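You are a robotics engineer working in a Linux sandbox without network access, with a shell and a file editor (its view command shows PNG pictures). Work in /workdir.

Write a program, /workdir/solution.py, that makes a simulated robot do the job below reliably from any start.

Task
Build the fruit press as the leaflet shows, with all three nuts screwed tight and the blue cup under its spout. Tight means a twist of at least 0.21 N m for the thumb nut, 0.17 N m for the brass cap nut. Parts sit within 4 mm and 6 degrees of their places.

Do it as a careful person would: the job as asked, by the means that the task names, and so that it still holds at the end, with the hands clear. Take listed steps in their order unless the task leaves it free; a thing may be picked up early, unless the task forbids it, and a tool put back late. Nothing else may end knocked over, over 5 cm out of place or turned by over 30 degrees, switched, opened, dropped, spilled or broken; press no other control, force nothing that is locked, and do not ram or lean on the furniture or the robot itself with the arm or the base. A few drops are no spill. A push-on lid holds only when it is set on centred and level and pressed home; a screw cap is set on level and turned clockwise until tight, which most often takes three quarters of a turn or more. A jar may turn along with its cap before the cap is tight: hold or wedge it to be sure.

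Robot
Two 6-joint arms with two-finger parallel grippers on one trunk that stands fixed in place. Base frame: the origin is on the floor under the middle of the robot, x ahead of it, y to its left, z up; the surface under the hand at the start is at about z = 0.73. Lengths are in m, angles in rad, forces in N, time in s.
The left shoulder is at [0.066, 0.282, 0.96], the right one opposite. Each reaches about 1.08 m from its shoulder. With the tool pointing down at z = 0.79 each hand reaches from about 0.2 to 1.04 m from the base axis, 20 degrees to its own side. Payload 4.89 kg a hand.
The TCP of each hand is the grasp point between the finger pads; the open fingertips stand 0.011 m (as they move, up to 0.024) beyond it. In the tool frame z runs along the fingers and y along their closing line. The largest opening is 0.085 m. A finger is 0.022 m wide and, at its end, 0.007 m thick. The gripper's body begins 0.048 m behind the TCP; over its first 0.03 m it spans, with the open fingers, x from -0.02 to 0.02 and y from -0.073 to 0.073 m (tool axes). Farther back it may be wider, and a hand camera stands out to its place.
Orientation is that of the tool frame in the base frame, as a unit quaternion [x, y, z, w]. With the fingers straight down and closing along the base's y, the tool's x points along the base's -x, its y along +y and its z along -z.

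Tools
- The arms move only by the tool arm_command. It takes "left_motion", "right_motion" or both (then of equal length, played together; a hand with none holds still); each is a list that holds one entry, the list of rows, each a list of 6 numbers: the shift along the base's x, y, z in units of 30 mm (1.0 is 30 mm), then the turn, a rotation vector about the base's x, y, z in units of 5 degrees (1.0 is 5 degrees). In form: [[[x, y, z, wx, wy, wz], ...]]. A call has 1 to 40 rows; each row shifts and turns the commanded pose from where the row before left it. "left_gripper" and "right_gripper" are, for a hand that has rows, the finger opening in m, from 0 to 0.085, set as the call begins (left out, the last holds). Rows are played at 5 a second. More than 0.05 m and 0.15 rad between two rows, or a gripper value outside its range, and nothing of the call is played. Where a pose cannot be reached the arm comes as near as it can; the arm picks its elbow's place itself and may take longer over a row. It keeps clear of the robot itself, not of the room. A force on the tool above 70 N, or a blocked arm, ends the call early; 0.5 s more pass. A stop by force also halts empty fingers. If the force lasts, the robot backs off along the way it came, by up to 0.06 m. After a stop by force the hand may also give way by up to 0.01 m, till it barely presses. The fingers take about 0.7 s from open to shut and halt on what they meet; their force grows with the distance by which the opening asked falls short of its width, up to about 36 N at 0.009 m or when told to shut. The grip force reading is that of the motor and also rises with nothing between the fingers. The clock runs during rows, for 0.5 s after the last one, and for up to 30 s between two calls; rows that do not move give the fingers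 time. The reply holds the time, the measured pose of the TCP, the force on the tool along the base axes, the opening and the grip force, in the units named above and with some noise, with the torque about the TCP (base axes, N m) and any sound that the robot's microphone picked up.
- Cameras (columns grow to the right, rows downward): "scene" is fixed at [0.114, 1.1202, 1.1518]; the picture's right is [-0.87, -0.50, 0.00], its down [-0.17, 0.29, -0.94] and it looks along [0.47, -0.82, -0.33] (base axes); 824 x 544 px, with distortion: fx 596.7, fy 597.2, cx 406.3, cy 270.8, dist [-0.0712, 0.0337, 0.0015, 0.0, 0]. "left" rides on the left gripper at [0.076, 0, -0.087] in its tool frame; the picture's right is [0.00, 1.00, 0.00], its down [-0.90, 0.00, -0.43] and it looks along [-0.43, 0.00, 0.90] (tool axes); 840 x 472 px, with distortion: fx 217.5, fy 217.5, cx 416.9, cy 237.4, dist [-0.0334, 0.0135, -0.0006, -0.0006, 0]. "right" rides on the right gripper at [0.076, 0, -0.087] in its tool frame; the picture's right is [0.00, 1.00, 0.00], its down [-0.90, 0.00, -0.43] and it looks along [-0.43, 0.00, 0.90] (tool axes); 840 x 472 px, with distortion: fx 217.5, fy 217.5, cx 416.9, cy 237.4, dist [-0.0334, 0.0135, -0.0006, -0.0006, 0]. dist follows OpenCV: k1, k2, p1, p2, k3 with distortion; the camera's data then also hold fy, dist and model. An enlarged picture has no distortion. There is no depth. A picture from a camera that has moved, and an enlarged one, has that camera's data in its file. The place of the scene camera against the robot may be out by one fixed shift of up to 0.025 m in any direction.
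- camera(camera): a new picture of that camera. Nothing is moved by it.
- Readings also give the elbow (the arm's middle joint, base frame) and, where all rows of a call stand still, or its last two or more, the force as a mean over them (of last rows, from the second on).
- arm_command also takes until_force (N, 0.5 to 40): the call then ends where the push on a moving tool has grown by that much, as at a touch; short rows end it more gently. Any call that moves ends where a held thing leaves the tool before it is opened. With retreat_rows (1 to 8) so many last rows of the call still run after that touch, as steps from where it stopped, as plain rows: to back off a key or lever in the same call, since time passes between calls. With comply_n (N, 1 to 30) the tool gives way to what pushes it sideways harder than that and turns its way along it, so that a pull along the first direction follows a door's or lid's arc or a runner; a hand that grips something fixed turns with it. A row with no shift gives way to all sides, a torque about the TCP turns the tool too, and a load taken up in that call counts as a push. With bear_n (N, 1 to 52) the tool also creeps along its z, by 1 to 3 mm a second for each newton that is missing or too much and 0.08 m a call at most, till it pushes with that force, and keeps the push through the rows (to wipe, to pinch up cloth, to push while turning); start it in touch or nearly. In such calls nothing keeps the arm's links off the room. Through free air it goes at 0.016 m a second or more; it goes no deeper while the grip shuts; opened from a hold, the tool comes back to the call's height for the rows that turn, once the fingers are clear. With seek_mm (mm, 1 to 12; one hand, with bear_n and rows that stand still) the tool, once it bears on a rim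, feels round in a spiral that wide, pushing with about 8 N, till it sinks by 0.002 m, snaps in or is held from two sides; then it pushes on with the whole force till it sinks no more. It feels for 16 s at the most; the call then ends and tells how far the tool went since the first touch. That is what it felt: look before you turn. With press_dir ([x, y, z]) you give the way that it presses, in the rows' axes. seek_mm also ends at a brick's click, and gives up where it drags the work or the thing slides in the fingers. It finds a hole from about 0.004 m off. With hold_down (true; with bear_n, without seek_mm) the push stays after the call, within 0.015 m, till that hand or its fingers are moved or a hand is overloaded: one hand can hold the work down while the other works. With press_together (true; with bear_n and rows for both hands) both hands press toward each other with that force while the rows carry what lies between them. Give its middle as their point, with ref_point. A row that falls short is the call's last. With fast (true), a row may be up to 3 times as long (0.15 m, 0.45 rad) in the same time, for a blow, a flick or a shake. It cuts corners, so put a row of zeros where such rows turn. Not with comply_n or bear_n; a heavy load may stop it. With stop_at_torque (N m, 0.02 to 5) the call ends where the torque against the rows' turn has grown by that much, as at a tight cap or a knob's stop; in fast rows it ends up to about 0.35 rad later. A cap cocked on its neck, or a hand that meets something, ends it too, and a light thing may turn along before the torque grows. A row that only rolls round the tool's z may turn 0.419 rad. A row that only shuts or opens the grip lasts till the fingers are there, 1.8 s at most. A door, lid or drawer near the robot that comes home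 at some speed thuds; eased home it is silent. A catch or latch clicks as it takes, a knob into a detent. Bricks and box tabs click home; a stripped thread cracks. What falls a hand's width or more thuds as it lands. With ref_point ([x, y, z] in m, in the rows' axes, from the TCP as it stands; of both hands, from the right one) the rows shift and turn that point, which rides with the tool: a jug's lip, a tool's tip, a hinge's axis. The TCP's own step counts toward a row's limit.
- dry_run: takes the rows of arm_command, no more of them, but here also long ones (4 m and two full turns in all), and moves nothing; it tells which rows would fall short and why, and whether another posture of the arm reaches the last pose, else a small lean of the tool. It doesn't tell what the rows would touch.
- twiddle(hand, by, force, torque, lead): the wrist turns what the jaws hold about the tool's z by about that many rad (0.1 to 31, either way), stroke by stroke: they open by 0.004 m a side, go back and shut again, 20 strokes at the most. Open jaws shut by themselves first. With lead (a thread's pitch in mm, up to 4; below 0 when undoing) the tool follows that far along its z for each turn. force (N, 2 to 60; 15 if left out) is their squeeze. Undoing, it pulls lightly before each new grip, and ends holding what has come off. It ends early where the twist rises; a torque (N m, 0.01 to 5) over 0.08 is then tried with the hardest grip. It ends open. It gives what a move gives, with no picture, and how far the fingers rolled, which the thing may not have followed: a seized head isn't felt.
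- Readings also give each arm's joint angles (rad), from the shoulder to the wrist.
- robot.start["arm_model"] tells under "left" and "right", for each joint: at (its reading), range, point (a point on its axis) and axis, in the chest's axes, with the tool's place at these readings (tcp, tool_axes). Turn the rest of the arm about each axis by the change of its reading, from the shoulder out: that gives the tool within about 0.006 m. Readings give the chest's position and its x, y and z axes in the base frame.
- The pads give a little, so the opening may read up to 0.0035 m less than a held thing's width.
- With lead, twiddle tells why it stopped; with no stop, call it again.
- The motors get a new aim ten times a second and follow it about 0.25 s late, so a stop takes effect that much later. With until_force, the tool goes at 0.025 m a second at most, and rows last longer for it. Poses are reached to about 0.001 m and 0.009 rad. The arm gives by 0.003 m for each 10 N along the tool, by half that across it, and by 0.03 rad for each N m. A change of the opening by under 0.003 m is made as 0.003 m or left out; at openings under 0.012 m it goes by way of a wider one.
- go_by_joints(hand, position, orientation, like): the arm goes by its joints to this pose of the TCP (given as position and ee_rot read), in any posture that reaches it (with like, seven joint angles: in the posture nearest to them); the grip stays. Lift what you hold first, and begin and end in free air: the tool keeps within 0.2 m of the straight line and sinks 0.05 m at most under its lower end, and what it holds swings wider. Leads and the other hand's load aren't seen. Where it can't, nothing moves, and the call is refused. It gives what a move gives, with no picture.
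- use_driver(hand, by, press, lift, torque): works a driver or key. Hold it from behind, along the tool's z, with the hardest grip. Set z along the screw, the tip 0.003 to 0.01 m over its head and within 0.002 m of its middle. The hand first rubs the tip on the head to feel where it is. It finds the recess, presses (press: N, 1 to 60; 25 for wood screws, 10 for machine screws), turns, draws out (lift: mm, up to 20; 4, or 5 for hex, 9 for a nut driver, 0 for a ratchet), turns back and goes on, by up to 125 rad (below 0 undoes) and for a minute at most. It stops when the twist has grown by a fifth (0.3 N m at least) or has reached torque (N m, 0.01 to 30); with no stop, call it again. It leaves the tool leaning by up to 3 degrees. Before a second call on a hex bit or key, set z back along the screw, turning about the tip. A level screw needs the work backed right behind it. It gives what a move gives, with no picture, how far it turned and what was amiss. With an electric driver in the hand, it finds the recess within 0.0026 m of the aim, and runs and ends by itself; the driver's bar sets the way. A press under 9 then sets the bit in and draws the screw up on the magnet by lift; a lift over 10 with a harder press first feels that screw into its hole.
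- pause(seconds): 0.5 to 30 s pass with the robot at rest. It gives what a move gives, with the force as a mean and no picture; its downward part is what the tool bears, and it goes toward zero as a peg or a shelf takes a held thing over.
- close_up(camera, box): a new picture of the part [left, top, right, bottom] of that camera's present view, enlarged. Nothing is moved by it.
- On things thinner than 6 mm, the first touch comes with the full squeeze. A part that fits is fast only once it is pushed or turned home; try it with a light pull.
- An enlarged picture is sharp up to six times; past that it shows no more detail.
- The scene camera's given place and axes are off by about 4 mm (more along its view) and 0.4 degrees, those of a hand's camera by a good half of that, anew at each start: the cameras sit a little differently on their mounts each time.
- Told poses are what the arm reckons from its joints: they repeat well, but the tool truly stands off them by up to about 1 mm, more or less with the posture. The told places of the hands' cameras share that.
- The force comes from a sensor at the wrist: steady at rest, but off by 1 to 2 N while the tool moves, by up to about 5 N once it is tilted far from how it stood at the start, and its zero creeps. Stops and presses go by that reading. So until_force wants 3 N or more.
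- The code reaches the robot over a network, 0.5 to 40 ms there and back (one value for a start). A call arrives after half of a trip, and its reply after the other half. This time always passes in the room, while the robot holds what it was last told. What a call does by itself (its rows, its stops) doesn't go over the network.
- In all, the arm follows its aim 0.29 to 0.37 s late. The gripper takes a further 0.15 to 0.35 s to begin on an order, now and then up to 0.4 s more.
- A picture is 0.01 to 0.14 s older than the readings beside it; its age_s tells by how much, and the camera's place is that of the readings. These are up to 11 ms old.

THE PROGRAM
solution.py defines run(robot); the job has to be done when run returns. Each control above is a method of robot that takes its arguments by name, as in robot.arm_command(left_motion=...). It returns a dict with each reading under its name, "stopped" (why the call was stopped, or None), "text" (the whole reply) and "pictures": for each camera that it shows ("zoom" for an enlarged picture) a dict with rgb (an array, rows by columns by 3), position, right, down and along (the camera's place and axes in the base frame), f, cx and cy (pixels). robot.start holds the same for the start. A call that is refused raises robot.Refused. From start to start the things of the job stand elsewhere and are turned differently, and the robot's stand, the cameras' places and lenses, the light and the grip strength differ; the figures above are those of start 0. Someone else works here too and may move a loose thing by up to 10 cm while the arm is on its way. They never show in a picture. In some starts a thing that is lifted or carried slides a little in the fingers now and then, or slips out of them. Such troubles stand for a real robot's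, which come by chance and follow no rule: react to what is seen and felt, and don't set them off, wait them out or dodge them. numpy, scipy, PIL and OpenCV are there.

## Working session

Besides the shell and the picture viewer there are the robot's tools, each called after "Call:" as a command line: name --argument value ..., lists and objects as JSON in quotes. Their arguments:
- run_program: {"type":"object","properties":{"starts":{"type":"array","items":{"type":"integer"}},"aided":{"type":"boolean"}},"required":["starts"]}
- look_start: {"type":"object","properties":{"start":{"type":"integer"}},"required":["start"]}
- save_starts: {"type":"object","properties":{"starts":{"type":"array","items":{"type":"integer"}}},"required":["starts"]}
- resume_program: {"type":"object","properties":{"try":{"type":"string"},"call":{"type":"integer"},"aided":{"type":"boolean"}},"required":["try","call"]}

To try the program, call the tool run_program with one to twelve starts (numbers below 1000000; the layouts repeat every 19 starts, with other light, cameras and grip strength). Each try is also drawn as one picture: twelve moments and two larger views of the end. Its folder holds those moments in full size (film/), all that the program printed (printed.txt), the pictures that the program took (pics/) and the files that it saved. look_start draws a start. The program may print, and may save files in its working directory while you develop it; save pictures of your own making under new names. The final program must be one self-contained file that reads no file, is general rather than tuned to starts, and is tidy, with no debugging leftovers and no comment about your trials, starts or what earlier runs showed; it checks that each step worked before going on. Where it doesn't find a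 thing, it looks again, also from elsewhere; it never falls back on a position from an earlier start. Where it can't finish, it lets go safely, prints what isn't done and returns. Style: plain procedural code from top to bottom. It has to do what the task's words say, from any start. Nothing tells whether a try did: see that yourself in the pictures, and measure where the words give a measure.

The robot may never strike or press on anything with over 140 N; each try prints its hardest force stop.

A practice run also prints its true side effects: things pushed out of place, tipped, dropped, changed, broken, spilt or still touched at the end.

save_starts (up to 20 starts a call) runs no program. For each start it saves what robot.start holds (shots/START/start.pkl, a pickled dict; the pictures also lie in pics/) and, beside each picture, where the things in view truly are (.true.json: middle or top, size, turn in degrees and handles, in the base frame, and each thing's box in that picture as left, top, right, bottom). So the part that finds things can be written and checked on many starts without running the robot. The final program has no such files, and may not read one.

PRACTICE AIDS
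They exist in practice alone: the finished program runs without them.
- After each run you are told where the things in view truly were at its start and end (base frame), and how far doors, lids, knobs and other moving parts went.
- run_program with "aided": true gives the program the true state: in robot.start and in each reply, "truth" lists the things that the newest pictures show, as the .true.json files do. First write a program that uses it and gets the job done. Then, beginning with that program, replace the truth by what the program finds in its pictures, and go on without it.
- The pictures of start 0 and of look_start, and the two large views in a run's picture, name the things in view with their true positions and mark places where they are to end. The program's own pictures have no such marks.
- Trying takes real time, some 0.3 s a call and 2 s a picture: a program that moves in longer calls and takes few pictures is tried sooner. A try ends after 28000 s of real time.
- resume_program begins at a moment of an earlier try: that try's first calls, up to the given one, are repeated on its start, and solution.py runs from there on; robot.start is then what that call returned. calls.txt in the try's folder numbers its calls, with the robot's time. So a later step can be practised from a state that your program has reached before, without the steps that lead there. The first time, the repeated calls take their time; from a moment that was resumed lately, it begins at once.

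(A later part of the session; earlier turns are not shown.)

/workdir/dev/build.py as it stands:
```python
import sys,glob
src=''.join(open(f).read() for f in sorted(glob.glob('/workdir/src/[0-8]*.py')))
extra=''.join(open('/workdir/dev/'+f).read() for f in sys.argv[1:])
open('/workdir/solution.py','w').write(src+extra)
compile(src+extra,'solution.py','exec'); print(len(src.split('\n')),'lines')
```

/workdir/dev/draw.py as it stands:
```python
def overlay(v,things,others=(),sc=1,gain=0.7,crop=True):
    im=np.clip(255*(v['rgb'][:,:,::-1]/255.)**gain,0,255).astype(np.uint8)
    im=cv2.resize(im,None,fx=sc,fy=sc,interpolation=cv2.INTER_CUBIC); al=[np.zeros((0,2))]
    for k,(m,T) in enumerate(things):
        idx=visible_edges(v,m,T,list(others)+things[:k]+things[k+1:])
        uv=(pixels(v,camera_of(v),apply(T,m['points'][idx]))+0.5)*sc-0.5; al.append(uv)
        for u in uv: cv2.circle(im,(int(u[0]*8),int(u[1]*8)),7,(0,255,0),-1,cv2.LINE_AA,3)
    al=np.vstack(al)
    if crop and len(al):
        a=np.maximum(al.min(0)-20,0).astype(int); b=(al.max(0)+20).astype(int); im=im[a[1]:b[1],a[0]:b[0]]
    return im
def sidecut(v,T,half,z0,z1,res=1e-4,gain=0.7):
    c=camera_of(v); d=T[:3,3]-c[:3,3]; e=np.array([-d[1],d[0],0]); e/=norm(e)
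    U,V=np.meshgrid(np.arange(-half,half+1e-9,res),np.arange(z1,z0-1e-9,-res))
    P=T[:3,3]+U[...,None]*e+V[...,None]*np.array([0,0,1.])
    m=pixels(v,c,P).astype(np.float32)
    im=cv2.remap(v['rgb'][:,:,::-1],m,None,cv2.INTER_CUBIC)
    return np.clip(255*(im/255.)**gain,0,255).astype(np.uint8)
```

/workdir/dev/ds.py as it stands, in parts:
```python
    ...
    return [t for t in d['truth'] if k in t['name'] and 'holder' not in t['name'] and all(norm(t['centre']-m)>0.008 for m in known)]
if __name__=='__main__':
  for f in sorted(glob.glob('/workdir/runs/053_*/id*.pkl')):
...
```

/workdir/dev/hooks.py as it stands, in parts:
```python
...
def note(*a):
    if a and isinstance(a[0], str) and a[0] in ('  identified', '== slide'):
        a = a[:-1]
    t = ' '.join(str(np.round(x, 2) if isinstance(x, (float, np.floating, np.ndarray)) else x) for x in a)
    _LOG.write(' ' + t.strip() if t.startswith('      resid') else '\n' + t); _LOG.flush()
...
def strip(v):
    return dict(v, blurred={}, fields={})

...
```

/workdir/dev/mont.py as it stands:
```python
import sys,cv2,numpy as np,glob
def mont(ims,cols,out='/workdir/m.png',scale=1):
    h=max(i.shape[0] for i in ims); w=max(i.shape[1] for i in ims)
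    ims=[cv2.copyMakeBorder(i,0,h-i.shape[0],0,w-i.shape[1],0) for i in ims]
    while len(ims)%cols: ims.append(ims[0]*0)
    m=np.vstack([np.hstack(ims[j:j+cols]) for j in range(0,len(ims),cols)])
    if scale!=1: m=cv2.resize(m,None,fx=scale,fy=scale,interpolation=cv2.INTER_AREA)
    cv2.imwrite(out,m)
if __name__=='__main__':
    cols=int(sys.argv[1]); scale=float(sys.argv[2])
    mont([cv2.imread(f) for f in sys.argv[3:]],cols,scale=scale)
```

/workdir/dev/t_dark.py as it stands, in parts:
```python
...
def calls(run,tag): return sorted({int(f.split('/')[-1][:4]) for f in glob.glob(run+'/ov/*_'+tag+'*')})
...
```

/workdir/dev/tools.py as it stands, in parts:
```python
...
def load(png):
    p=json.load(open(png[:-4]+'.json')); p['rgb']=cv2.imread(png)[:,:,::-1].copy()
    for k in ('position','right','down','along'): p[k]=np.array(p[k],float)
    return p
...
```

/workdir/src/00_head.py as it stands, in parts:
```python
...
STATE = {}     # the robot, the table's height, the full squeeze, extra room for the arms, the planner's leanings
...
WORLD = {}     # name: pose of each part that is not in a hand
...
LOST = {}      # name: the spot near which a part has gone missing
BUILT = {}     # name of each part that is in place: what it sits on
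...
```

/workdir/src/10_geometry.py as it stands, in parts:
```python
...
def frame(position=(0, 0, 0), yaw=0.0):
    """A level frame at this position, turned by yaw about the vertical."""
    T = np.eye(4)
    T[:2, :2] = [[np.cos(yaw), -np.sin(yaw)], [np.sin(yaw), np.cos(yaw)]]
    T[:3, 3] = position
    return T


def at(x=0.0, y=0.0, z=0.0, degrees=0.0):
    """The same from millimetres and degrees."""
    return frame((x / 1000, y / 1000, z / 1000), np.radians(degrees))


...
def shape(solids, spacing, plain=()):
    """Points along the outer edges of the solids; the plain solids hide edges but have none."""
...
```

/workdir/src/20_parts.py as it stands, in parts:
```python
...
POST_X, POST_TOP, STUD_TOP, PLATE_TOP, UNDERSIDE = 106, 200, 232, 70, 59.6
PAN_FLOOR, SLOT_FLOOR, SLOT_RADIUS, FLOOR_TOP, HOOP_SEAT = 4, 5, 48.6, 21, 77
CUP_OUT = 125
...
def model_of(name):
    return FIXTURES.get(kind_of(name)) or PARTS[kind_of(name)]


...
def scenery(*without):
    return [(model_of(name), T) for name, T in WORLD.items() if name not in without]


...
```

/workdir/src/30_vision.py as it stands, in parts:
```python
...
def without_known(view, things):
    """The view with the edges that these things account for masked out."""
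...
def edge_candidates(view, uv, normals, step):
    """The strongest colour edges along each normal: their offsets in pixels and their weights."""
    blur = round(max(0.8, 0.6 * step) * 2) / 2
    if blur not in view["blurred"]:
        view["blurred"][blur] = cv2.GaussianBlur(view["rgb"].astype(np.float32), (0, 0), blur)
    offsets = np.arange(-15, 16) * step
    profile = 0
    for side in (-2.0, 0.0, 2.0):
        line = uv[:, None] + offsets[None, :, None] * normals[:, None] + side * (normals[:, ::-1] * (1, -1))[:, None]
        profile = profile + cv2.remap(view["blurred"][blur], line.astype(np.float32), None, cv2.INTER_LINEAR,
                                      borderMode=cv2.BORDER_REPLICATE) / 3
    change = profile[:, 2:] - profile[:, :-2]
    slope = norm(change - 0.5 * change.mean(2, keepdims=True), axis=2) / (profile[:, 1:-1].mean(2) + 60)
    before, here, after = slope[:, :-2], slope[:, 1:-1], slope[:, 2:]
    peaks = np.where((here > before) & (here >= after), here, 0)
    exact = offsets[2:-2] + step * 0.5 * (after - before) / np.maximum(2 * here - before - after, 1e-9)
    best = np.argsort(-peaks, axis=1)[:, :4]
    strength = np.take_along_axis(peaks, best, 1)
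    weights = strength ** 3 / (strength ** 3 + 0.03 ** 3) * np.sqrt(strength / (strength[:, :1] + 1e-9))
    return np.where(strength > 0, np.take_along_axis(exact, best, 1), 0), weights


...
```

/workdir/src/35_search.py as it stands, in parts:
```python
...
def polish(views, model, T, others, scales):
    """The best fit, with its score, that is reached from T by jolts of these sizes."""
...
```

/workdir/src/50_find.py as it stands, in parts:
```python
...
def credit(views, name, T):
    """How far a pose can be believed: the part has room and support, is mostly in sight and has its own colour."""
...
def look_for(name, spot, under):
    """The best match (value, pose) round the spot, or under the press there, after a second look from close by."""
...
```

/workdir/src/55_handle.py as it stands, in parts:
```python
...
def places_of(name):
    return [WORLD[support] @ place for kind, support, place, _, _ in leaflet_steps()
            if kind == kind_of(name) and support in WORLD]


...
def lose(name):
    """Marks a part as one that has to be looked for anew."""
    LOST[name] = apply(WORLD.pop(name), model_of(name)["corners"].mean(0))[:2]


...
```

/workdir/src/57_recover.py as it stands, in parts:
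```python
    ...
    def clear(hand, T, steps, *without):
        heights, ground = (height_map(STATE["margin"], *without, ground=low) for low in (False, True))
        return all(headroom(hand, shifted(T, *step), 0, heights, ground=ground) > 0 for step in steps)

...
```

Call:
resume_program --try "070_start142" --call 4

```text
start 142: the program ran to its end; ended at 19 s after 0 calls; force stops 0; side effects: none; picture: runs/071_start142/film.png
truly, at the start (base frame, m): fruit press stand middle [0.504, 0.317, 0.846], turned 166.0 degrees; tasting cup middle [0.349, 0.565, 0.762], turned 172.0 degrees; juice pan middle [0.562, 0.683, 0.746], turned -90.0 degrees; basket floor middle [0.392, 0.703, 0.745], turned -90.0 degrees; wooden stave middle [0.369, 0.099, 0.779], turned -92.0 degrees; wooden stave middle [0.367, 0.043, 0.779], turned -92.0 degrees; wooden stave middle [0.365, -0.013, 0.779], turned -92.0 degrees; wooden stave middle [0.363, -0.069, 0.779], turned -92.0 degrees; wooden stave middle [0.36, -0.125, 0.779], turned -92.0 degrees; wooden stave middle [0.439, 0.096, 0.779], turned -92.0 degrees; wooden stave middle [0.437, 0.04, 0.779], turned -92.0 degrees; wooden stave middle [0.435, -0.016, 0.779], turned -92.0 degrees; wooden stave middle [0.432, -0.072, 0.779], turned -92.0 degrees; wooden stave middle [0.43, -0.128, 0.779], turned -92.0 degrees; basket hoop middle [0.465, 0.527, 0.745], turned -90.0 degrees; press plunger middle [0.607, 0.52, 0.78], turned -90.0 degrees
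truly, at the end (base frame, m): fruit press stand middle [0.504, 0.317, 0.846], turned 166.0 degrees; tasting cup middle [0.349, 0.565, 0.762], turned 172.0 degrees; juice pan middle [0.562, 0.683, 0.746], turned -90.0 degrees; basket floor middle [0.392, 0.703, 0.745], turned -90.0 degrees; wooden stave middle [0.369, 0.099, 0.779], turned -92.0 degrees; wooden stave middle [0.367, 0.043, 0.779], turned -92.0 degrees; wooden stave middle [0.365, -0.013, 0.779], turned -92.0 degrees; wooden stave middle [0.363, -0.069, 0.779], turned -92.0 degrees; wooden stave middle [0.36, -0.125, 0.779], turned -92.0 degrees; wooden stave middle [0.439, 0.096, 0.779], turned -92.0 degrees; wooden stave middle [0.437, 0.04, 0.779], turned -92.0 degrees; wooden stave middle [0.435, -0.016, 0.779], turned -92.0 degrees; wooden stave middle [0.432, -0.072, 0.779], turned -92.0 degrees; wooden stave middle [0.43, -0.128, 0.779], turned -92.0 degrees; basket hoop middle [0.465, 0.527, 0.745], turned -90.0 degrees; press plunger middle [0.607, 0.52, 0.78], turned -90.0 degrees
stopped in row 19 (left hand): the force on the tool changed by as much as was asked; the commanded pose now lies on the row's line, as far along as the tool got [0.5047, 0.3162, 0.8236] [0.1, 0.0, 0.6] 26.4
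```

Call:
resume_program --try "070_start145" --call 4

```text
start 145: the program ran to its end; ended at 20 s after 0 calls; force stops 0; side effects: none; picture: runs/072_start145/film.png
truly, at the start (base frame, m): fruit press stand middle [0.494, 0.248, 0.846], turned -86.0 degrees; tasting cup middle [0.359, 0.455, 0.762], turned -90.0 degrees; juice pan middle [0.555, 0.639, 0.746], turned -90.0 degrees; basket floor middle [0.385, 0.658, 0.745], turned -90.0 degrees; wooden stave middle [0.37, 0.047, 0.779], turned -90.0 degrees; wooden stave middle [0.37, -0.009, 0.779], turned -90.0 degrees; wooden stave middle [0.37, -0.065, 0.779], turned -90.0 degrees; wooden stave middle [0.37, -0.121, 0.779], turned -90.0 degrees; wooden stave middle [0.37, -0.177, 0.779], turned -90.0 degrees; wooden stave middle [0.44, 0.047, 0.779], turned -90.0 degrees; wooden stave middle [0.44, -0.009, 0.779], turned -90.0 degrees; wooden stave middle [0.44, -0.065, 0.779], turned -90.0 degrees; wooden stave middle [0.44, -0.121, 0.779], turned -90.0 degrees; wooden stave middle [0.44, -0.177, 0.779], turned -90.0 degrees; basket hoop middle [0.458, 0.482, 0.745], turned -90.0 degrees; press plunger middle [0.6, 0.476, 0.78], turned -90.0 degrees
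truly, at the end (base frame, m): fruit press stand middle [0.494, 0.248, 0.846], turned -86.0 degrees; tasting cup middle [0.359, 0.455, 0.762], turned -90.0 degrees; juice pan middle [0.555, 0.639, 0.746], turned -90.0 degrees; basket floor middle [0.385, 0.658, 0.745], turned -90.0 degrees; wooden stave middle [0.37, 0.047, 0.779], turned -90.0 degrees; wooden stave middle [0.37, -0.009, 0.779], turned -90.0 degrees; wooden stave middle [0.37, -0.065, 0.779], turned -90.0 degrees; wooden stave middle [0.37, -0.121, 0.779], turned -90.0 degrees; wooden stave middle [0.37, -0.177, 0.779], turned -90.0 degrees; wooden stave middle [0.44, 0.047, 0.779], turned -90.0 degrees; wooden stave middle [0.44, -0.009, 0.779], turned -90.0 degrees; wooden stave middle [0.44, -0.065, 0.779], turned -90.0 degrees; wooden stave middle [0.44, -0.121, 0.779], turned -90.0 degrees; wooden stave middle [0.44, -0.177, 0.779], turned -90.0 degrees; basket hoop middle [0.458, 0.482, 0.745], turned -90.0 degrees; press plunger middle [0.6, 0.476, 0.78], turned -90.0 degrees
stopped in row 19 (left hand): the force on the tool changed by as much as was asked; the commanded pose now lies on the row's line, as far along as the tool got [0.4958, 0.2513, 0.8236] [-0.2, -0.3, 0.3] 27.3
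```

```bash
cd /workdir; cp dev/solution_clean_v9.py solution.py
```

```text
(no output)
```

```bash
cd /workdir; python - <<'E'
import glob,re
for f in sorted(glob.glob('runs/0*/log.txt')):
    L=open(f).read().split('\n'); step=''
    for i,l in enumerate(L):
        if l.startswith('=='): step=l[:32]
        if 'passed its limit' in l: print(f[5:-8],step,'|',l.strip()[:150],l[l.index('passed its limit')+16:][:9],'|',L[i+1].strip()[:50])
E
python - <<'E'
rows=[l.split() for l in open('/workdir/runs/070_start140/calls.txt') if l[0].isdigit()]
t=0;out=[]
for r in rows:
    if 640<float(r[1])<1000: out.append('%s%s%.1f'%(r[0],r[3][0],float(r[1])-t))
    t=float(r[1])
print(' '.join(out))
E
```

```text
027_start23  | #3 18s arm l n=28 {'until_force': 4.0} [0.5484, 0.2434, 0.8242] F [0.7, -0.8, 0.7] w 0.0016 0.1 stopped in row 14 (left hand): the force on the tool p  at 70 N  | #4 19s arm l n=3  [0.5484, 0.2435, 0.8438] F [0.3,
036_start37 == floor left call 86 rolls -0.0 | #93 189s arm l n=6 {'until_force': 4} [0.3435, 0.5879, 0.7728] F [-0.1, 0.4, 0.0] w 0.0109 0.0 stopped in row 6 (left hand): the force on the tool pas  at 70 N  | at grip [0.2 -0.3 0.5 | -0.1 0.2 -0.1]
065_start124  | #4 18s arm l n=28 {'until_force': 4.0} [0.4697, 0.1412, 0.8239] F [-1.3, 0.6, 1.7] w 0.0 0.1 stopped in row 14 (left hand): the force on the tool pass  at 70 N  | #5 20s arm l n=3  [0.4698, 0.1413, 0.8437] F [0.2,
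317a5.3 318c0.0 319a2.1 320c0.1 321a1.3 322a2.5 323a1.7 324a1.7 325a5.6 326c0.0 327c0.1 328c0.1 329a1.4 330a1.1 331a2.6 332a1.5 333a1.9 334c0.0 335a2.2 336c0.0 337a4.8 338a1.9 339a8.6 340c0.0 341a2.1 342c0.1 343a1.3 344a2.5 345a1.5 346a1.7 347a1.3 348a6.8 349a1.1 350c0.0 351a1.2 352a1.1 353a2.8 354a1.5 355a1.9 356a5.8 357a5.1 358a1.9 359c0.0 360a2.2 361c0.0 362a2.7 363c0.0 364a32.9 365c0.0 366a2.2 367c0.0 368a2.7 369c0.0 370a33.3 371c0.1 372a2.1 373c0.0 374a2.7 375c0.1 376a33.3 377c0.0 378a2.1 379c0.0 380a2.8 381c0.0 382a34.3 383a4.3 384a1.9 385c0.0 386a2.2 387c0.0 388a2.7 389c0.0 390a32.8 391c0.0 392a2.1 393c0.0 394a2.8 395c0.0 396a33.3 397c0.0 398a2.1 399c0.0 400a2.8 401c0.0 402a34.7
```

```bash
cd /workdir; echo '{"first":0,"last":-1,"from":"","limit":900}' > dev/cfg.json; python dev/build.py hooks.py x_steps.py; python - <<'E'
for s in (142,145):
    rows=[l.split() for l in open('/workdir/runs/070_start%d/calls.txt'%s) if l[0].isdigit()]
    t=0;out=[]
    for r in rows:
        if 44<int(r[0])<125: out.append('%s%s%.1f'%(r[0],r[3][0],float(r[1])-t) if r[3][0]!='c' else 'c')
        t=float(r[1])
    print(s,' '.join(out))
E
grep -A12 "== floor" runs/069_start127/log.txt | cut -c1-150
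```

```text
2053 lines
142 c 46a1.9 47a2.4 c 49a2.1 c 51a1.6 52a8.6 53a1.4 54a1.4 55a2.2 56a1.8 57a4.6 c 59a2.0 c 61a3.1 62a1.8 c 64a1.8 65a3.4 c 67a2.1 c 69a1.1 70a2.2 71a1.4 72a1.7 73a3.6 c 75a1.1 76a1.0 77a1.2 78a1.7 79a1.8 c 81a2.4 c 83a2.2 84a3.4 c 86a2.1 c 88a1.5 89a2.2 90a1.6 91a1.7 92a6.0 c c c 96a1.6 97a1.0 98a1.8 99a0.9 100a1.6 c 102a2.0 c 104a5.4 105a1.4 c 107a2.0 c 109a1.3 110a3.0 111a1.5 112a1.6 113a5.0 c c c 117a1.6 118a1.0 119a2.1 120a1.4 121a1.4 c 123a2.0 c
145 c 46a1.6 47a3.2 c 49a2.1 c 51a1.2 52a2.3 53a2.0 54a1.6 55a3.5 c 57a1.1 58a1.0 59a1.3 60a1.5 61a1.8 c 63a2.1 c 65a2.1 66a5.7 c 68a2.1 c 70a1.6 71a2.2 72a1.4 73a1.7 74a5.4 c c c 78a1.5 79a1.0 80a1.8 81a0.8 82a1.7 c 84a2.1 c 86a5.5 87a1.2 c 89a2.1 c 91a1.3 92a3.2 93a1.5 94a1.6 95a7.3 c c c 99a1.6 100a1.1 101a2.0 102a1.3 103a1.4 c 105a2.2 c 107a4.1 108a1.4 c 110a2.1 c 112a1.2 113a2.5 114a1.6 115a1.6 116a4.3 c c c 120a1.3 121a1.0 122a2.7 123a1.5 124a1.8
== floor left call 85 rolls -0.24 -0.06
    #86 172s arm l n=2 {'left_gripper': 0.011} [0.5288, 0.2628, 0.9369] F [1.1, -0.3, -0.3] w 0.0108 0.1 
    #87 176s arm l n=20  [0.3192, 0.7507, 0.8331] F [0.3, 0.1, 0.1] w 0.0108 0.2 
    #89 178s arm l n=6  [0.3749, 0.711, 0.7984] F [0.1, 0.0, 0.5] w 0.0108 0.0 
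  measured floor [0.3 0.5 0.9 | -0.0 0.7 0.1] 0.45 z 5.88
  levelled [0.5 0.5 0.4 | 0.0 0.0 0.2] 0.45
    #91 180s arm l n=2  [0.3755, 0.7118, 0.7814] F [0.1, -0.3, 0.9] w 0.0108 0.1 
    #92 183s arm l n=13 {'until_force': 4} [0.3753, 0.712, 0.7697] F [0.2, 0.0, 2.2] w 0.0108 0.1 
  at grip [-0.2 0.4 -0.6 | 0.2 -0.1 -0.3]
    #93 184s arm l n=2 {'left_gripper': 0.0} [0.3755, 0.7118, 0.7698] F [1.3, -1.9, 1.4] w 0.0061 23.4 
    #94 186s arm l n=5  [0.3752, 0.7119, 0.7995] F [0.6, 0.1, -2.5] w 0.0061 24.4 
    #95 190s arm l n=16  [0.5121, 0.3312, 0.8721] F [0.1, -0.1, -2.4] w 0.005 23.3 
  hold [-0.3 0.2 -0.1 | -1.1 0.1 -0.1] 0.51 0.53 0.53
```

Call:
run_program --starts '[140]'

```text
start 140: the program ran to its end; ended at 115 s after 45 calls; force stops 0; side effects: none; picture: runs/073_start140/film.png
truly, at the start (base frame, m): fruit press stand middle [0.558, 0.148, 0.846], turned 158.0 degrees; tasting cup middle [0.398, 0.422, 0.762], turned -16.0 degrees; juice pan middle [0.612, 0.533, 0.746], turned -90.0 degrees; basket floor middle [0.442, 0.553, 0.745], turned -90.0 degrees; wooden stave middle [0.428, -0.06, 0.779], turned -93.0 degrees; wooden stave middle [0.425, -0.116, 0.779], turned -93.0 degrees; wooden stave middle [0.422, -0.172, 0.779], turned -93.0 degrees; wooden stave middle [0.419, -0.228, 0.779], turned -93.0 degrees; wooden stave middle [0.416, -0.284, 0.779], turned -93.0 degrees; wooden stave middle [0.498, -0.064, 0.779], turned -93.0 degrees; wooden stave middle [0.495, -0.12, 0.779], turned -93.0 degrees; wooden stave middle [0.492, -0.176, 0.779], turned -93.0 degrees; wooden stave middle [0.489, -0.231, 0.779], turned -93.0 degrees; wooden stave middle [0.486, -0.287, 0.779], turned -93.0 degrees; basket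 hoop middle [0.515, 0.377, 0.745], turned -90.0 degrees; press plunger middle [0.675, 0.355, 0.78], turned 116.0 degrees
truly, at the end (base frame, m): fruit press stand middle [0.558, 0.148, 0.846], turned 158.0 degrees; tasting cup middle [0.398, 0.422, 0.762], turned -16.0 degrees; juice pan middle [0.612, 0.533, 0.746], turned -90.0 degrees; basket floor middle [0.442, 0.553, 0.745], turned -90.0 degrees; wooden stave middle [0.428, -0.06, 0.779], turned -93.0 degrees; wooden stave middle [0.425, -0.116, 0.779], turned -93.0 degrees; wooden stave middle [0.422, -0.172, 0.779], turned -93.0 degrees; wooden stave middle [0.419, -0.228, 0.779], turned -93.0 degrees; wooden stave middle [0.416, -0.284, 0.779], turned -93.0 degrees; wooden stave middle [0.498, -0.064, 0.779], turned -93.0 degrees; wooden stave middle [0.495, -0.12, 0.779], turned -93.0 degrees; wooden stave middle [0.492, -0.176, 0.779], turned -93.0 degrees; wooden stave middle [0.489, -0.231, 0.779], turned -93.0 degrees; wooden stave middle [0.486, -0.287, 0.779], turned -93.0 degrees; basket hoop middle [0.515, 0.377, 0.745], turned -90.0 degrees; press plunger middle [0.675, 0.355, 0.78], turned 116.0 degrees
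```

```bash
cd /workdir; cp dev/solution_clean_v9.py solution.py; grep -v "^    #" runs/073_start140/log.txt
```

```text
stand [0.5582, 0.1477, 0.7308] 158.21
cup [0.3981, 0.4213, 0.7358] 0.0
floor [0.4427, 0.5517, 0.7358] 18.26
hoop [0.5158, 0.3762, 0.7358] 0.0
pan [0.6337, 0.5321, 0.7358] -89.64
plunger [0.6746, 0.3533, 0.7358] 0.0
leaflet [0.7571, 0.4477, 0.7308] 0.0
crossbar [0.687, -0.1872, 0.7358] 86.99
handwheel [0.5921, -0.0969, 0.7358] 87.09
cap nut [0.6399, -0.2429, 0.7358] 0.0
thumb nut 0 [0.6051, -0.1969, 0.7358] 0.0
thumb nut 1 [0.5716, -0.3013, 0.7358] 0.0
tray 0 [0.5469, 0.4639, 0.7308] 90.09
tray 1 [0.5492, -0.1797, 0.7308] 86.95
table 730.79 [0.7 1.6 0.4 | 0.0 -0.0 0.4] [-0.3 1.5 -2.5 | -0.2 -0.2 -0.1]
STEP 0 after call 45 real 95
```

```bash
cd /workdir; cat > dev/p_140.py <<'E'
S=WORLD['stand']
WORLD['cup']=S@at(y=-CUP_OUT); WORLD['pan']=S@at(z=PLATE_TOP); WORLD['floor']=WORLD['pan']@at(z=PAN_FLOOR)
BUILT.update(cup='stand',pan='stand',floor='pan')
for n,P in zip([i for i in range(10) if i!=3],places_of('stave')):
    WORLD['stave %d'%n]=P; BUILT['stave %d'%n]='floor'
WORLD['stave 3']=frame((0.38,0.04,STATE['table']))
lose('stave 3')
for spot in [LOST['stave 3']]:
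    note('result',look_for('stave 3',spot,False))
E
echo '{"first":0,"last":-1,"from":"073_start140","limit":900,"post":"p_140.py"}' > dev/cfg.json; python dev/build.py hooks.py x_steps.py
```

```text
2053 lines
```

Call:
resume_program --try "070_start140" --call 355

```text
start 140: the program ran to its end; ended at 768 s after 14 calls; force stops 0; side effects: none; picture: runs/074_start140/film.png
truly, at the start (base frame, m): fruit press stand middle [0.558, 0.148, 0.846], turned 158.0 degrees; tasting cup middle [0.398, 0.422, 0.762], turned -16.0 degrees; juice pan middle [0.612, 0.533, 0.746], turned -90.0 degrees; basket floor middle [0.442, 0.553, 0.745], turned -90.0 degrees; wooden stave middle [0.428, -0.06, 0.779], turned -93.0 degrees; wooden stave middle [0.425, -0.116, 0.779], turned -93.0 degrees; wooden stave middle [0.422, -0.172, 0.779], turned -93.0 degrees; wooden stave middle [0.419, -0.228, 0.779], turned -93.0 degrees; wooden stave middle [0.416, -0.284, 0.779], turned -93.0 degrees; wooden stave middle [0.498, -0.064, 0.779], turned -93.0 degrees; wooden stave middle [0.495, -0.12, 0.779], turned -93.0 degrees; wooden stave middle [0.492, -0.176, 0.779], turned -93.0 degrees; wooden stave middle [0.489, -0.231, 0.779], turned -93.0 degrees; wooden stave middle [0.486, -0.287, 0.779], turned -93.0 degrees; basket hoop middle [0.515, 0.377, 0.745], turned -90.0 degrees; press plunger middle [0.675, 0.355, 0.78], turned 116.0 degrees
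truly, at the end (base frame, m): fruit press stand middle [0.558, 0.148, 0.846], turned 158.0 degrees; tasting cup middle [0.604, 0.265, 0.757], turned 18.0 degrees; juice pan middle [0.566, 0.167, 0.811], turned 158.0 degrees; basket floor middle [0.559, 0.147, 0.814], turned -166.0 degrees; wooden stave middle [0.541, 0.101, 0.853], turned -22.0 degrees; wooden stave middle [0.517, 0.12, 0.853], turned -58.0 degrees; wooden stave middle [0.597, 0.115, 0.853], turned 50.0 degrees; wooden stave middle [0.378, 0.041, 0.774], turned -180.0 degrees; wooden stave middle [0.601, 0.173, 0.853], turned -58.0 degrees; wooden stave middle [0.571, 0.099, 0.853], turned 13.0 degrees; wooden stave middle [0.509, 0.15, 0.853], turned -94.0 degrees; wooden stave middle [0.608, 0.143, 0.853], turned -94.0 degrees; wooden stave middle [0.521, 0.179, 0.853], turned 50.0 degrees; wooden stave middle [0.547, 0.195, 0.853], turned 14.0 degrees; basket hoop middle [0.515, 0.377, 0.745], turned -90.0 degrees; press plunger middle [0.675, 0.355, 0.78], turned 116.0 degrees
```

```bash
cd /workdir; cp dev/solution_clean_v9.py solution.py; cat runs/074_start140/log.txt | cut -c1-200; ls runs/074_start140 runs/074_start140/ov; python dev/mont.py 3 0.75 runs/074_start140/ov/*
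```

```text
STEP 0 after call 45 real 511
    #46 718s arm r n=25  [0.3993, -0.661, 1.1397] F [-0.9, 0.8, -0.4] w 0.0161 0.1 
    #47 723s arm l n=22  [0.4242, 0.0405, 1.0306] F [-0.1, -0.2, 0.1] w 0.022 0.1 
    #48 725s arm l n=2 {'left_gripper': 0.085} [0.4242, 0.0405, 1.0306] F [-0.2, -0.3, 0.2] w 0.0851 0.1 
    #50 727s arm l n=7  [0.3951, 0.1298, 1.0305] F [0.3, -0.6, 0.0] w 0.0851 0.1 
    #52 730s arm l n=10  [0.3953, -0.05, 1.0306] F [-0.2, 0.3, 0.2] w 0.0851 0.0 
    #54 763s arm l n=11  [0.4227, 0.041, 0.8769] F [-0.4, 0.0, 0.4] w 0.0851 0.1 
    #56 765s arm l n=7  [0.3931, 0.1301, 0.8763] F [-0.1, -0.9, 0.0] w 0.0851 0.0 
    #58 768s arm l n=10  [0.393, -0.0496, 0.8761] F [-0.2, 0.3, -0.5] w 0.0851 0.0 
  identified stave 3 0.33 t0 0.30 t36 0.00 t45
result (np.float64(0.3329019959813708), array([[ 0.99997292, -0.00699967, -0.00227084,  0.37828434],
       [ 0.00701013,  0.9999647 ,  0.00463219,  0.04002106],
       [ 0.00223833, -0.00464798,  0.99998669,  0.73085461],
       [ 0.        ,  0.        ,  0.        ,  1.        ]]))
runs/074_start140:
calls.txt
film
film.png
id0053.pkl
id0059.pkl
log.txt
ov
pics
printed.txt
solution.py
state00.pkl

runs/074_start140/ov:
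0053_widestave3_0.jpg
0053_widestave3_1.jpg
0053_widestave3_2.jpg
0059_closestave3_0.jpg
0059_closestave3_1.jpg
0059_closestave3_2.jpg
```

View /workdir/m.png

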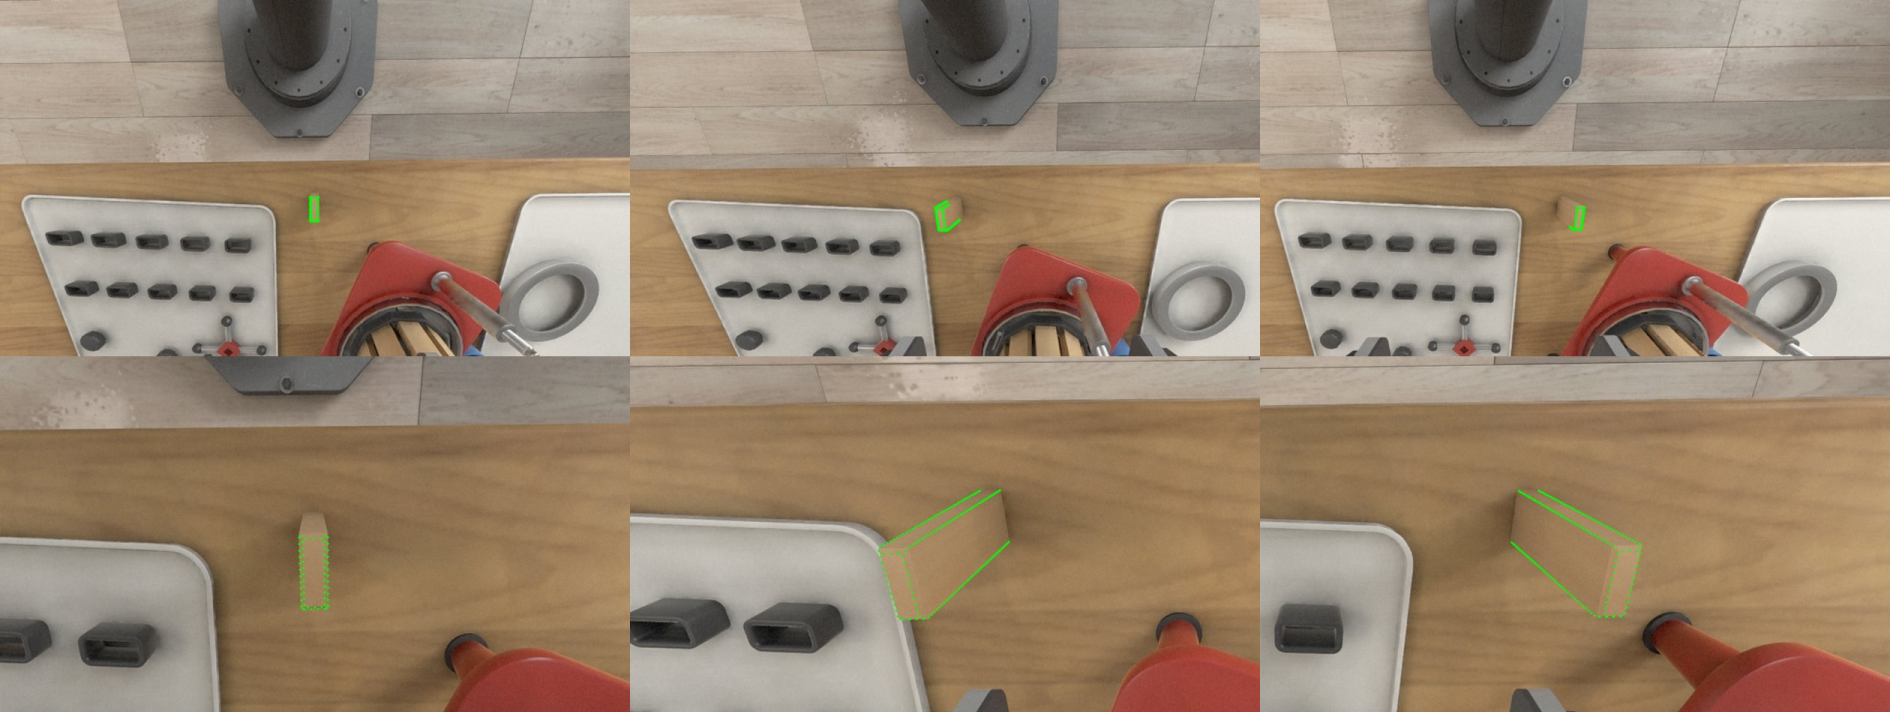

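```bash
cd /workdir; cat dev/t_chroma.py | head -40; cat > dev/t_list.py <<'E'
import glob,pickle,numpy as np
for f in sorted(glob.glob('/workdir/runs/*/id*.pkl')):
    try: d=pickle.load(open(f,'rb'))
    except Exception as e: print(f,e); continue
    if d['name'][:5]!='stave' or not len(d['guesses']) or not d['res']: continue
    q,T=d['res'][0]; m=T[:3,:3]@[0,0,0.044]+T[:3,3]
    tr=''
    if d.get('truth'):
        try: tr='%.0f'%(1000*min(np.linalg.norm(np.array(t['middle'])-m) for t in d['truth'] if 'stave' in t['name']))
        except Exception as e: tr='?'
    print(f[14:-4].replace('_start',':').replace('/id',':'),'%.2f'%q,'t%.0f'%np.degrees(np.arccos(T[2,2])),'%.0f,%.0f,%.0f'%(m[0]*1000,m[1]*1000,(m[2]-d['table'])*1000),tr,end=' | ')
E
python dev/t_list.py
```

```text
from ds import *
from mont import mont
ims=[]
for f in ('053_start80/id0185','053_start82/id0192','053_start91/id0249','053_start89/id0213'):
    d=load_case('/workdir/runs/'+f+'.pkl'); t=true_of(d)[0]
    row=[]
    for v in d['views']:
        uv=pixels(v,camera_of(v),np.array(t['centre'])).astype(int)
        rgb=cv2.GaussianBlur(v['rgb'].astype('f'),(0,0),0.8)*BALANCE[v['hand']]
        pad=cv2.copyMakeBorder(rgb,200,200,200,200,0); c=pad[uv[1]+200-110:uv[1]+200+110,uv[0]+200-110:uv[0]+200+110]
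        l=np.log(c+6); ch=np.clip((l[...,0]-l[...,2]-0.3)/0.8*255,0,255).astype(np.uint8)
        row+=[np.clip(c[:,:,::-1],0,255).astype(np.uint8),cv2.applyColorMap(ch,cv2.COLORMAP_TURBO)]
    ims+=row
mont(ims,6,scale=1.4)
053:80:0191 0.40 t90 512,108,9 ? | 053:80:0203 0.25 t79 446,182,58 ? | 053:80:0324 0.70 t1 451,-34,48 ? | 053:82:0152 0.65 t0 468,-87,49 ? | 053:82:0198 0.32 t90 511,254,76 ? | 053:82:0210 0.34 t91 522,148,50 ? | 053:82:0223 0.37 t90 600,-323,5 ? | 053:82:0255 0.76 t90 509,-86,9 ? | 053:82:0301 0.80 t90 652,37,5 ? | 053:82:0327 0.82 t87 650,-12,19 ? | 053:82:0353 0.63 t0 532,-204,49 ? | 053:83:0271 0.71 t1 489,-229,49 ? | 053:83:0343 0.37 t90 631,293,5 ? | 053:83:0356 0.76 t85 553,-23,13 ? | 053:83:0391 0.72 t0 550,500,49 ? | 053:86:0133 0.76 t90 452,-74,17 ? | 053:86:0299 0.37 t90 499,330,4 ? | 053:86:0313 0.51 t90 514,42,12 ? | 053:86:0369 0.80 t0 400,499,49 ? | 053:88:0156 0.81 t90 462,85,12 ? | 053:89:0134 0.66 t0 419,1,50 ? | 053:89:0219 0.64 t0 484,89,44 ? | 053:89:0284 0.30 t91 447,354,70 ? | 053:89:0296 0.22 t46 519,226,184 ? | 053:89:0312 0.67 t4 519,22,50 ? | 053:89:0330 0.65 t3 519,22,49 ? | 053:89:0348 0.68 t4 519,22,50 ? | 053:89:0366 0.65 t4 519,22,49 ? | 053:89:0384 0.66 t4 519,22,50 ? | 053:89:0402 0.66 t4 519,22,49 ? | 053:89:0420 0.66 t4 519,22,50 ? | 053:90:0144 0.33 t88 370,296,60 ? | 053:90:0158 0.09 t38 507,59,87 ? | 053:90:0170 0.30 t99 290,478,29 ? | 053:90:0195 0.39 t90 673,-195,21 ? | 053:90:0353 0.78 t86 493,3,19 ? | 053:90:0427 0.71 t0 650,101,44 ? | 053:91:0170 0.65 t0 452,43,49 ? | 053:91:0255 0.81 t90 510,106,5 ? | 053:91:0278 0.75 t86 462,88,13 ? | 053:92:0249 0.74 t1 540,-10,49 ? | 053:92:0412 0.58 t0 578,109,44 ? | 056:91:0408 0.91 t90 338,160,5 ? | 056:91:0438 0.85 t0 380,600,49 ? | 056:91:0481 0.86 t90 382,128,5 ?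 | 056:91:0511 0.86 t0 380,600,49 ? | 057:82:0441 0.85 t90 510,-86,9 ? | 057:82:0461 0.82 t90 510,-86,9 ? | 057:82:0481 0.84 t90 510,-86,9 ? | 057:82:0501 0.79 t90 510,-87,9 ? | 057:82:0521 0.76 t90 510,-87,9 ? | 057:82:0541 0.76 t90 510,-87,9 ? | 057:82:0562 0.83 t90 510,-87,9 ? | 057:82:0582 0.82 t90 510,-87,9 ? | 057:82:0602 0.79 t90 510,-87,9 ? | 057:82:0622 0.76 t90 510,-88,9 ? | 057:82:0643 0.82 t90 510,-88,9 ? | 057:82:0663 0.86 t90 510,-88,9 ? | 057:82:0683 0.83 t90 510,-88,9 ? | 057:82:0703 0.74 t90 510,-88,9 ? | 057:82:0723 0.83 t90 510,-88,9 ? | 057:82:0743 0.86 t90 510,-88,9 ? | 057:82:0764 0.85 t90 510,-88,9 ? | 057:82:0784 0.85 t90 510,-88,9 ? | 057:82:0804 0.85 t90 510,-88,9 ? | 057:82:0824 0.83 t90 510,-88,9 ? | 057:82:0845 0.75 t90 509,-88,9 ? | 057:82:0865 0.86 t90 509,-88,9 ? | 057:82:0885 0.82 t90 510,-88,9 ? | 057:82:0905 0.85 t90 510,-88,9 ? | 057:82:0925 0.86 t90 510,-88,9 ? | 057:82:0945 0.83 t90 510,-88,9 ? | 057:82:0966 0.84 t90 509,-89,9 ? | 057:82:0986 0.83 t90 510,-89,9 ? | 057:82:1006 0.84 t90 510,-89,9 ? | 057:82:1026 0.84 t90 510,-89,9 ? | 057:82:1046 0.77 t90 510,-89,9 ? | 057:82:1066 0.85 t90 510,-89,9 ? | 057:82:1086 0.79 t90 510,-89,9 ? | 057:82:1106 0.78 t90 510,-89,9 ? | 057:82:1126 0.81 t90 510,-89,9 ? | 057:82:1146 0.77 t90 510,-89,9 ? | 057:82:1166 0.77 t90 510,-89,9 ? | 057:82:1186 0.85 t90 510,-89,9 ? | 057:82:1206 0.86 t90 510,-89,9 ? | 057:82:1226 0.88 t90 510,-89,9 ? | 057:82:1247 0.82 t90 510,-90,9 ? | 057:82:1267 0.83 t90 509,-90,9 ? | 057:82:1287 0.83 t90 509,-90,9 ? | 057:82:1308 0.80 t90 510,-90,9 ? | 057:82:1328 0.83 t90 510,-90,9 ? | 057:82:1348 0.80 t90 510,-90,9 ? | 057:82:1368 0.80 t90 510,-90,9 ? | 057:82:1388 0.81 t90 510,-90,9 ? | 057:82:1408 0.86 t90 510,-90,9 ? | 057:82:1428 0.81 t90 510,-90,9 ? | 057:82:1448 0.83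 t90 510,-90,9 ? | 057:82:1468 0.81 t90 509,-91,9 ? | 057:82:1488 0.81 t90 510,-91,9 ? | 057:82:1508 0.85 t90 510,-91,9 ? | 057:82:1528 0.82 t90 510,-91,9 ? | 057:82:1548 0.69 t89 510,-91,9 ? | 057:82:1568 0.81 t90 510,-91,9 ? | 057:82:1588 0.85 t90 510,-91,9 ? | 057:82:1608 0.82 t90 510,-91,9 ? | 057:82:1628 0.86 t90 510,-91,10 ? | 058:82:0440 0.73 t90 510,-83,9 ? | 058:82:0461 0.71 t90 510,-80,9 ? | 058:82:0480 0.67 t90 509,-79,9 ? | 058:82:0498 0.73 t90 509,-79,9 ? | 058:82:0516 0.73 t90 509,-79,9 ? | 058:82:0534 0.73 t89 509,-79,9 ? | 058:82:0553 0.86 t90 511,-87,9 ? | 058:82:0572 0.74 t90 511,-87,9 ? | 058:82:0591 0.81 t90 515,-78,9 ? | 064:63:0431 0.10 t1 598,150,153  | 064:63:0446 0.09 t61 606,14,43  | 064:63:0458 0.81 t90 492,391,17  | 064:63:0490 0.28 t90 532,343,5  | 064:63:0504 0.13 t90 598,15,15  | 064:63:0516 0.28 t90 381,79,23  | 064:63:0534 0.08 t102 524,126,31  | 064:63:0552 0.15 t54 556,360,50  | 065:117:0170 0.76 t0 378,-101,49  | 065:119:0189 0.87 t102 602,43,26  | 065:119:0339 0.66 t0 420,161,44  | 065:123:0287 0.60 t0 432,-71,48  | 074:140:0059 0.33 t0 378,40,44  | 
```

```bash
cd /workdir; cat dev/ds.py | head -30; cat > dev/t_hue.py <<'E'
import glob, json, pickle, re, sys
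src=''.join(open(f).read() for f in sorted(glob.glob('/workdir/dev/src_v9/[0-8]*.py')))
a="    slope = norm(change - 0.5 * change.mean(2, keepdims=True), axis=2) /"
assert a in src
src=src.replace(a,"    slope = np.hypot(norm(change - 0.5 * change.mean(2, keepdims=True), axis=2), HUE[0] * change @ (1, -2, 1)) /")
src=src.replace("for side in (-2.0, 0.0, 2.0):","for side in (-HUE[1], 0.0, HUE[1]):")
exec(src)
HUE=[0,2.0]
note = keep = lambda *a, **k: None
TRUE='074:140:0059 053:82:0301 053:89:0219 053:90:0427 053:91:0255 053:92:0412 056:91:0408 065:119:0339 053:86:0313 053:88:0156 065:123:0287 053:82:0353'.split()
FALSE='053:80:0191 053:80:0203 053:82:0198 053:82:0210 053:82:0223 053:83:0343 053:86:0299 053:89:0284 053:89:0296 053:90:0144 053:90:0170 053:90:0195 064:63:0490 064:63:0516'.split()
V=[(0,2),(1,2),(2,2),(3,2),(2,3.5),(3,3.5)]
def job(c):
    r,s,n=c.split(':'); d=pickle.load(open(f'/workdir/runs/{r}_start{s}/id{n}.pkl','rb'))
    for k in ('WORLD','LOST','BUILT','HOME','MOUNT','BALANCE'): globals()[k].clear(); globals()[k].update(d[k] if isinstance(d[k],dict) else {x:'floor' for x in d[k]})
    STATE.update(table=d['table'],wary=0.0)
    name=d['name']; m,o=model_of(name),scenery(name)
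    views=[without_known(dict(v,fresh=np.ones(v['rgb'].shape[:2],np.uint8)),o) for v in d['views']]
    out=[]
    for h in V:
        HUE[:]=h; T,q=polish(views,m,d['res'][0][1],o,(0.7,0.4)); out.append(q*credit(views,name,T))
    return out
if __name__=='__main__':
    from multiprocessing import Pool
    for L in (TRUE,FALSE):
        A=np.array(Pool(2).map(job,L))
        for h,a in zip(V,A.T): print('%-9s'%(h,),' '.join('%.2f'%x for x in a))
        print()
E
time OMP_NUM_THREADS=1 python dev/t_hue.py
```

```text
from eng import *
def load_case(f):
    d=pickle.load(open(f,'rb'))
    for n in ('WORLD','LOST','BUILT','HOME','MOUNT','BALANCE'): globals()[n].clear(); globals()[n].update(d[n])
    STATE['table']=d['table']; add_trays()
    for v in d['views']: v['fresh']=np.ones(v['rgb'].shape[:2],np.uint8); v['fingers']=[(hand_shape(85),T) for _,T in v['fingers']]
    return d
NAMES={'stave':'stave','hoop':'hoop','pan':'pan','floor':'floor','plunger':'plunger','cup':'cup'}
def true_of(d):
    k=kind_of(d['name'])
    if k not in NAMES or not d['truth']: return []
    known=[corners_of(n,T).mean(0) for n,T in d['WORLD'].items() if kind_of(n)==k]
    return [t for t in d['truth'] if k in t['name'] and 'holder' not in t['name'] and all(norm(t['centre']-m)>0.008 for m in known)]
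if __name__=='__main__':
  for f in sorted(glob.glob('/workdir/runs/053_*/id*.pkl')):
    d=load_case(f)
    if kind_of(d['name'])!='stave': continue
    ts=true_of(d); q,T=d['res'][0] if d['res'] else (0,np.eye(4))
    print(f[14:],'wide' if not d['guesses'] else 'clos','q%.2f'%q,[(t['centre'],t['tilt'],'off %.0f'%(1000*norm(apply(T,(0,0,.044))-t['centre'])),'d %.0f'%(1000*norm(d['places'][0][0]-t['centre'][:2]))) for t in ts])multiprocessing.pool.RemoteTraceback: 
"""
Traceback (most recent call last):
  File "/workdir/dev/t_hue.py", line 18, in job
    views=[without_known(dict(v,fresh=np.ones(v['rgb'].shape[:2],np.uint8)),o) for v in d['views']]
           ~~~~~~~~~~~~~^^^^^^^^^^^^^^^^^^^^^^^^^^^^^^^^^^^^^^^^^^^^^^^^^^^^^^
  File "<string>", line 388, in without_known
  File "<string>", line 380, in visible_edges
  File "<string>", line 172, in hidden
KeyError: 'balls'
"""

The above exception was the direct cause of the following exception:

Traceback (most recent call last):
  File "/workdir/dev/t_hue.py", line 26, in <module>
    A=np.array(Pool(2).map(job,L))
               ~~~~~~~~~~~^^^^^^^
KeyError: 'balls'

real	0m12.732s
user	0m22.671s
sys	0m0.367s
```

```bash
cd /workdir; sed -i "s/dict(v,fresh=np.ones/dict(v,fingers=[(hand_shape(85),T) for _,T in v['fingers']],fresh=np.ones/; s/    STATE.update(table=d\['table'\],wary=0.0)/    STATE.update(table=d['table'],wary=0.0); add_trays()/; s/^HUE=\[0,2.0\]/HUE=[0,2.0]; exec('def add_trays'+open('\/workdir\/dev\/x_steps.py').read().split('def add_trays')[1])/" dev/t_hue.py; time OMP_NUM_THREADS=1 python dev/t_hue.py
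```

```text
(0, 2)    0.33 0.79 0.64 0.71 0.80 0.51 0.91 0.66 0.50 0.77 0.60 0.63
(1, 2)    0.34 0.79 0.64 0.72 0.80 0.51 0.91 0.67 0.50 0.77 0.60 0.63
(2, 2)    0.37 0.79 0.65 0.73 0.80 0.52 0.91 0.67 0.51 0.77 0.61 0.63
(3, 2)    0.41 0.79 0.66 0.74 0.81 0.54 0.91 0.69 0.51 0.78 0.63 0.65
(2, 3.5)  0.37 0.79 0.65 0.72 0.80 0.52 0.91 0.67 0.51 0.77 0.61 0.64
(3, 3.5)  0.40 0.79 0.66 0.73 0.80 0.54 0.91 0.68 0.51 0.78 0.63 0.65

(0, 2)    0.15 0.07 0.10 0.07 0.00 0.00 0.00 0.06 0.07 0.15 0.00 0.33 0.00 0.28
(1, 2)    0.00 0.07 0.09 0.07 0.00 0.00 0.00 0.06 0.08 0.16 0.00 0.33 0.30 0.29
(2, 2)    0.17 0.08 0.14 0.11 0.00 0.00 0.00 0.07 0.11 0.26 0.27 0.00 0.29 0.30
(3, 2)    0.17 0.10 0.16 0.15 0.00 0.00 0.14 0.13 0.14 0.22 0.24 0.33 0.00 0.32
(2, 3.5)  0.00 0.09 0.13 0.10 0.00 0.00 0.00 0.07 0.09 0.20 0.00 0.00 0.29 0.30
(3, 3.5)  0.14 0.11 0.13 0.13 0.00 0.00 0.00 0.12 0.13 0.25 0.00 0.00 0.30 0.32

real	1m16.854s
user	2m20.772s
sys	0m0.392s
```

```bash
cd /workdir; grep -H "== move" runs/04[2-9]*/log.txt runs/05[0-3]*/log.txt runs/06[0-5]*/log.txt | awk '{print}' | sed 's/runs\///; s/\/log.txt:== move//' | tr -s ' ' | cut -c1-110 | head -50; cat > solution.py <<'E'
def run(robot):
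    open('/workdir/dev/cfg.json').read()
    print(robot.start.get('stopped'), robot.start['left_position'], robot.start['left_wrist_force'], robot.start['left_gripper_force'], robot.start['left_width'])
E
```

```text
044_start59 handwheel right call 520 [0. 0. 0. 0.] [ 0.77 -0.06 0.73]
044_start62 handwheel right call 450 [0. 0. 0. 0.] [ 0.71 -0.09 0.73]
044_start62 handwheel right call 480 [0. 0. 0. 0.] [0.44 0.15 0.73]
044_start66 handwheel right call 485 [0. 0. 0. 0.] [ 0.62 -0.01 0.73]
044_start77 thumb nut 1 right call 394 [0. 0. 0. 0.] [0.48 0.03 0.73]
044_start77 handwheel right call 489 [0. 0. 0. 0.] [0.5 0.06 0.73]
044_start77 cap nut right call 533 [0. 0. 0. 0.] [ 0.65 -0.24 0.73]
044_start77 cap nut right call 553 [0.68 0. 0.68 0. ] [ 0.66 -0.21 0.73]
053_start83 stave 0 left call 361 [94.98 0. 50.01 45. ] [0.55 0.5 0.73]
053_start83 cap nut right call 587 [90.55 18. 55.97 17. ] [ 0.7 -0.15 0.73]
053_start83 cap nut right call 595 [90.13 18. 55.55 17. ] [ 0.7 -0.15 0.73]
053_start86 stave 5 left call 339 [90.09 0. 35.1 55. ] [0.4 0.5 0.73]
053_start90 stave 1 right call 397 [93.82 0. 48.85 45. ] [0.65 0.1 0.73]
065_start115 handwheel right call 444 [0. 0. 0. 0.] [0.47 0.06 0.73]
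065_start115 cap nut right call 481 [0. 0. 0. 0.] [ 0.65 -0.24 0.74]
065_start116 handwheel right call 458 [0. 0. 0. 0.] [ 0.75 -0.07 0.74]
065_start116 handwheel right call 482 [0.38 0. 0.38 0. ] [ 0.75 -0.07 0.74]
065_start119 stave 7 left call 310 [78.08 0. 33.15 45. ] [0.42 0.16 0.73]
065_start119 handwheel right call 497 [0. 0. 0. 0.] [ 0.68 -0.1 0.73]
065_start120 handwheel right call 457 [0. 0. 0. 0.] [ 0.69 -0.18 0.73]
065_start123 handwheel right call 474 [0. 0. 0. 0.] [ 0.6 -0.03 0.74]
065_start123 cap nut right call 534 [0.35 0. 0.35 0. ] [0.5 0. 0.74]
065_start123 cap nut right call 552 [0.21 0. 0.21 0. ] [ 0.54 -0.03 0.74]
```

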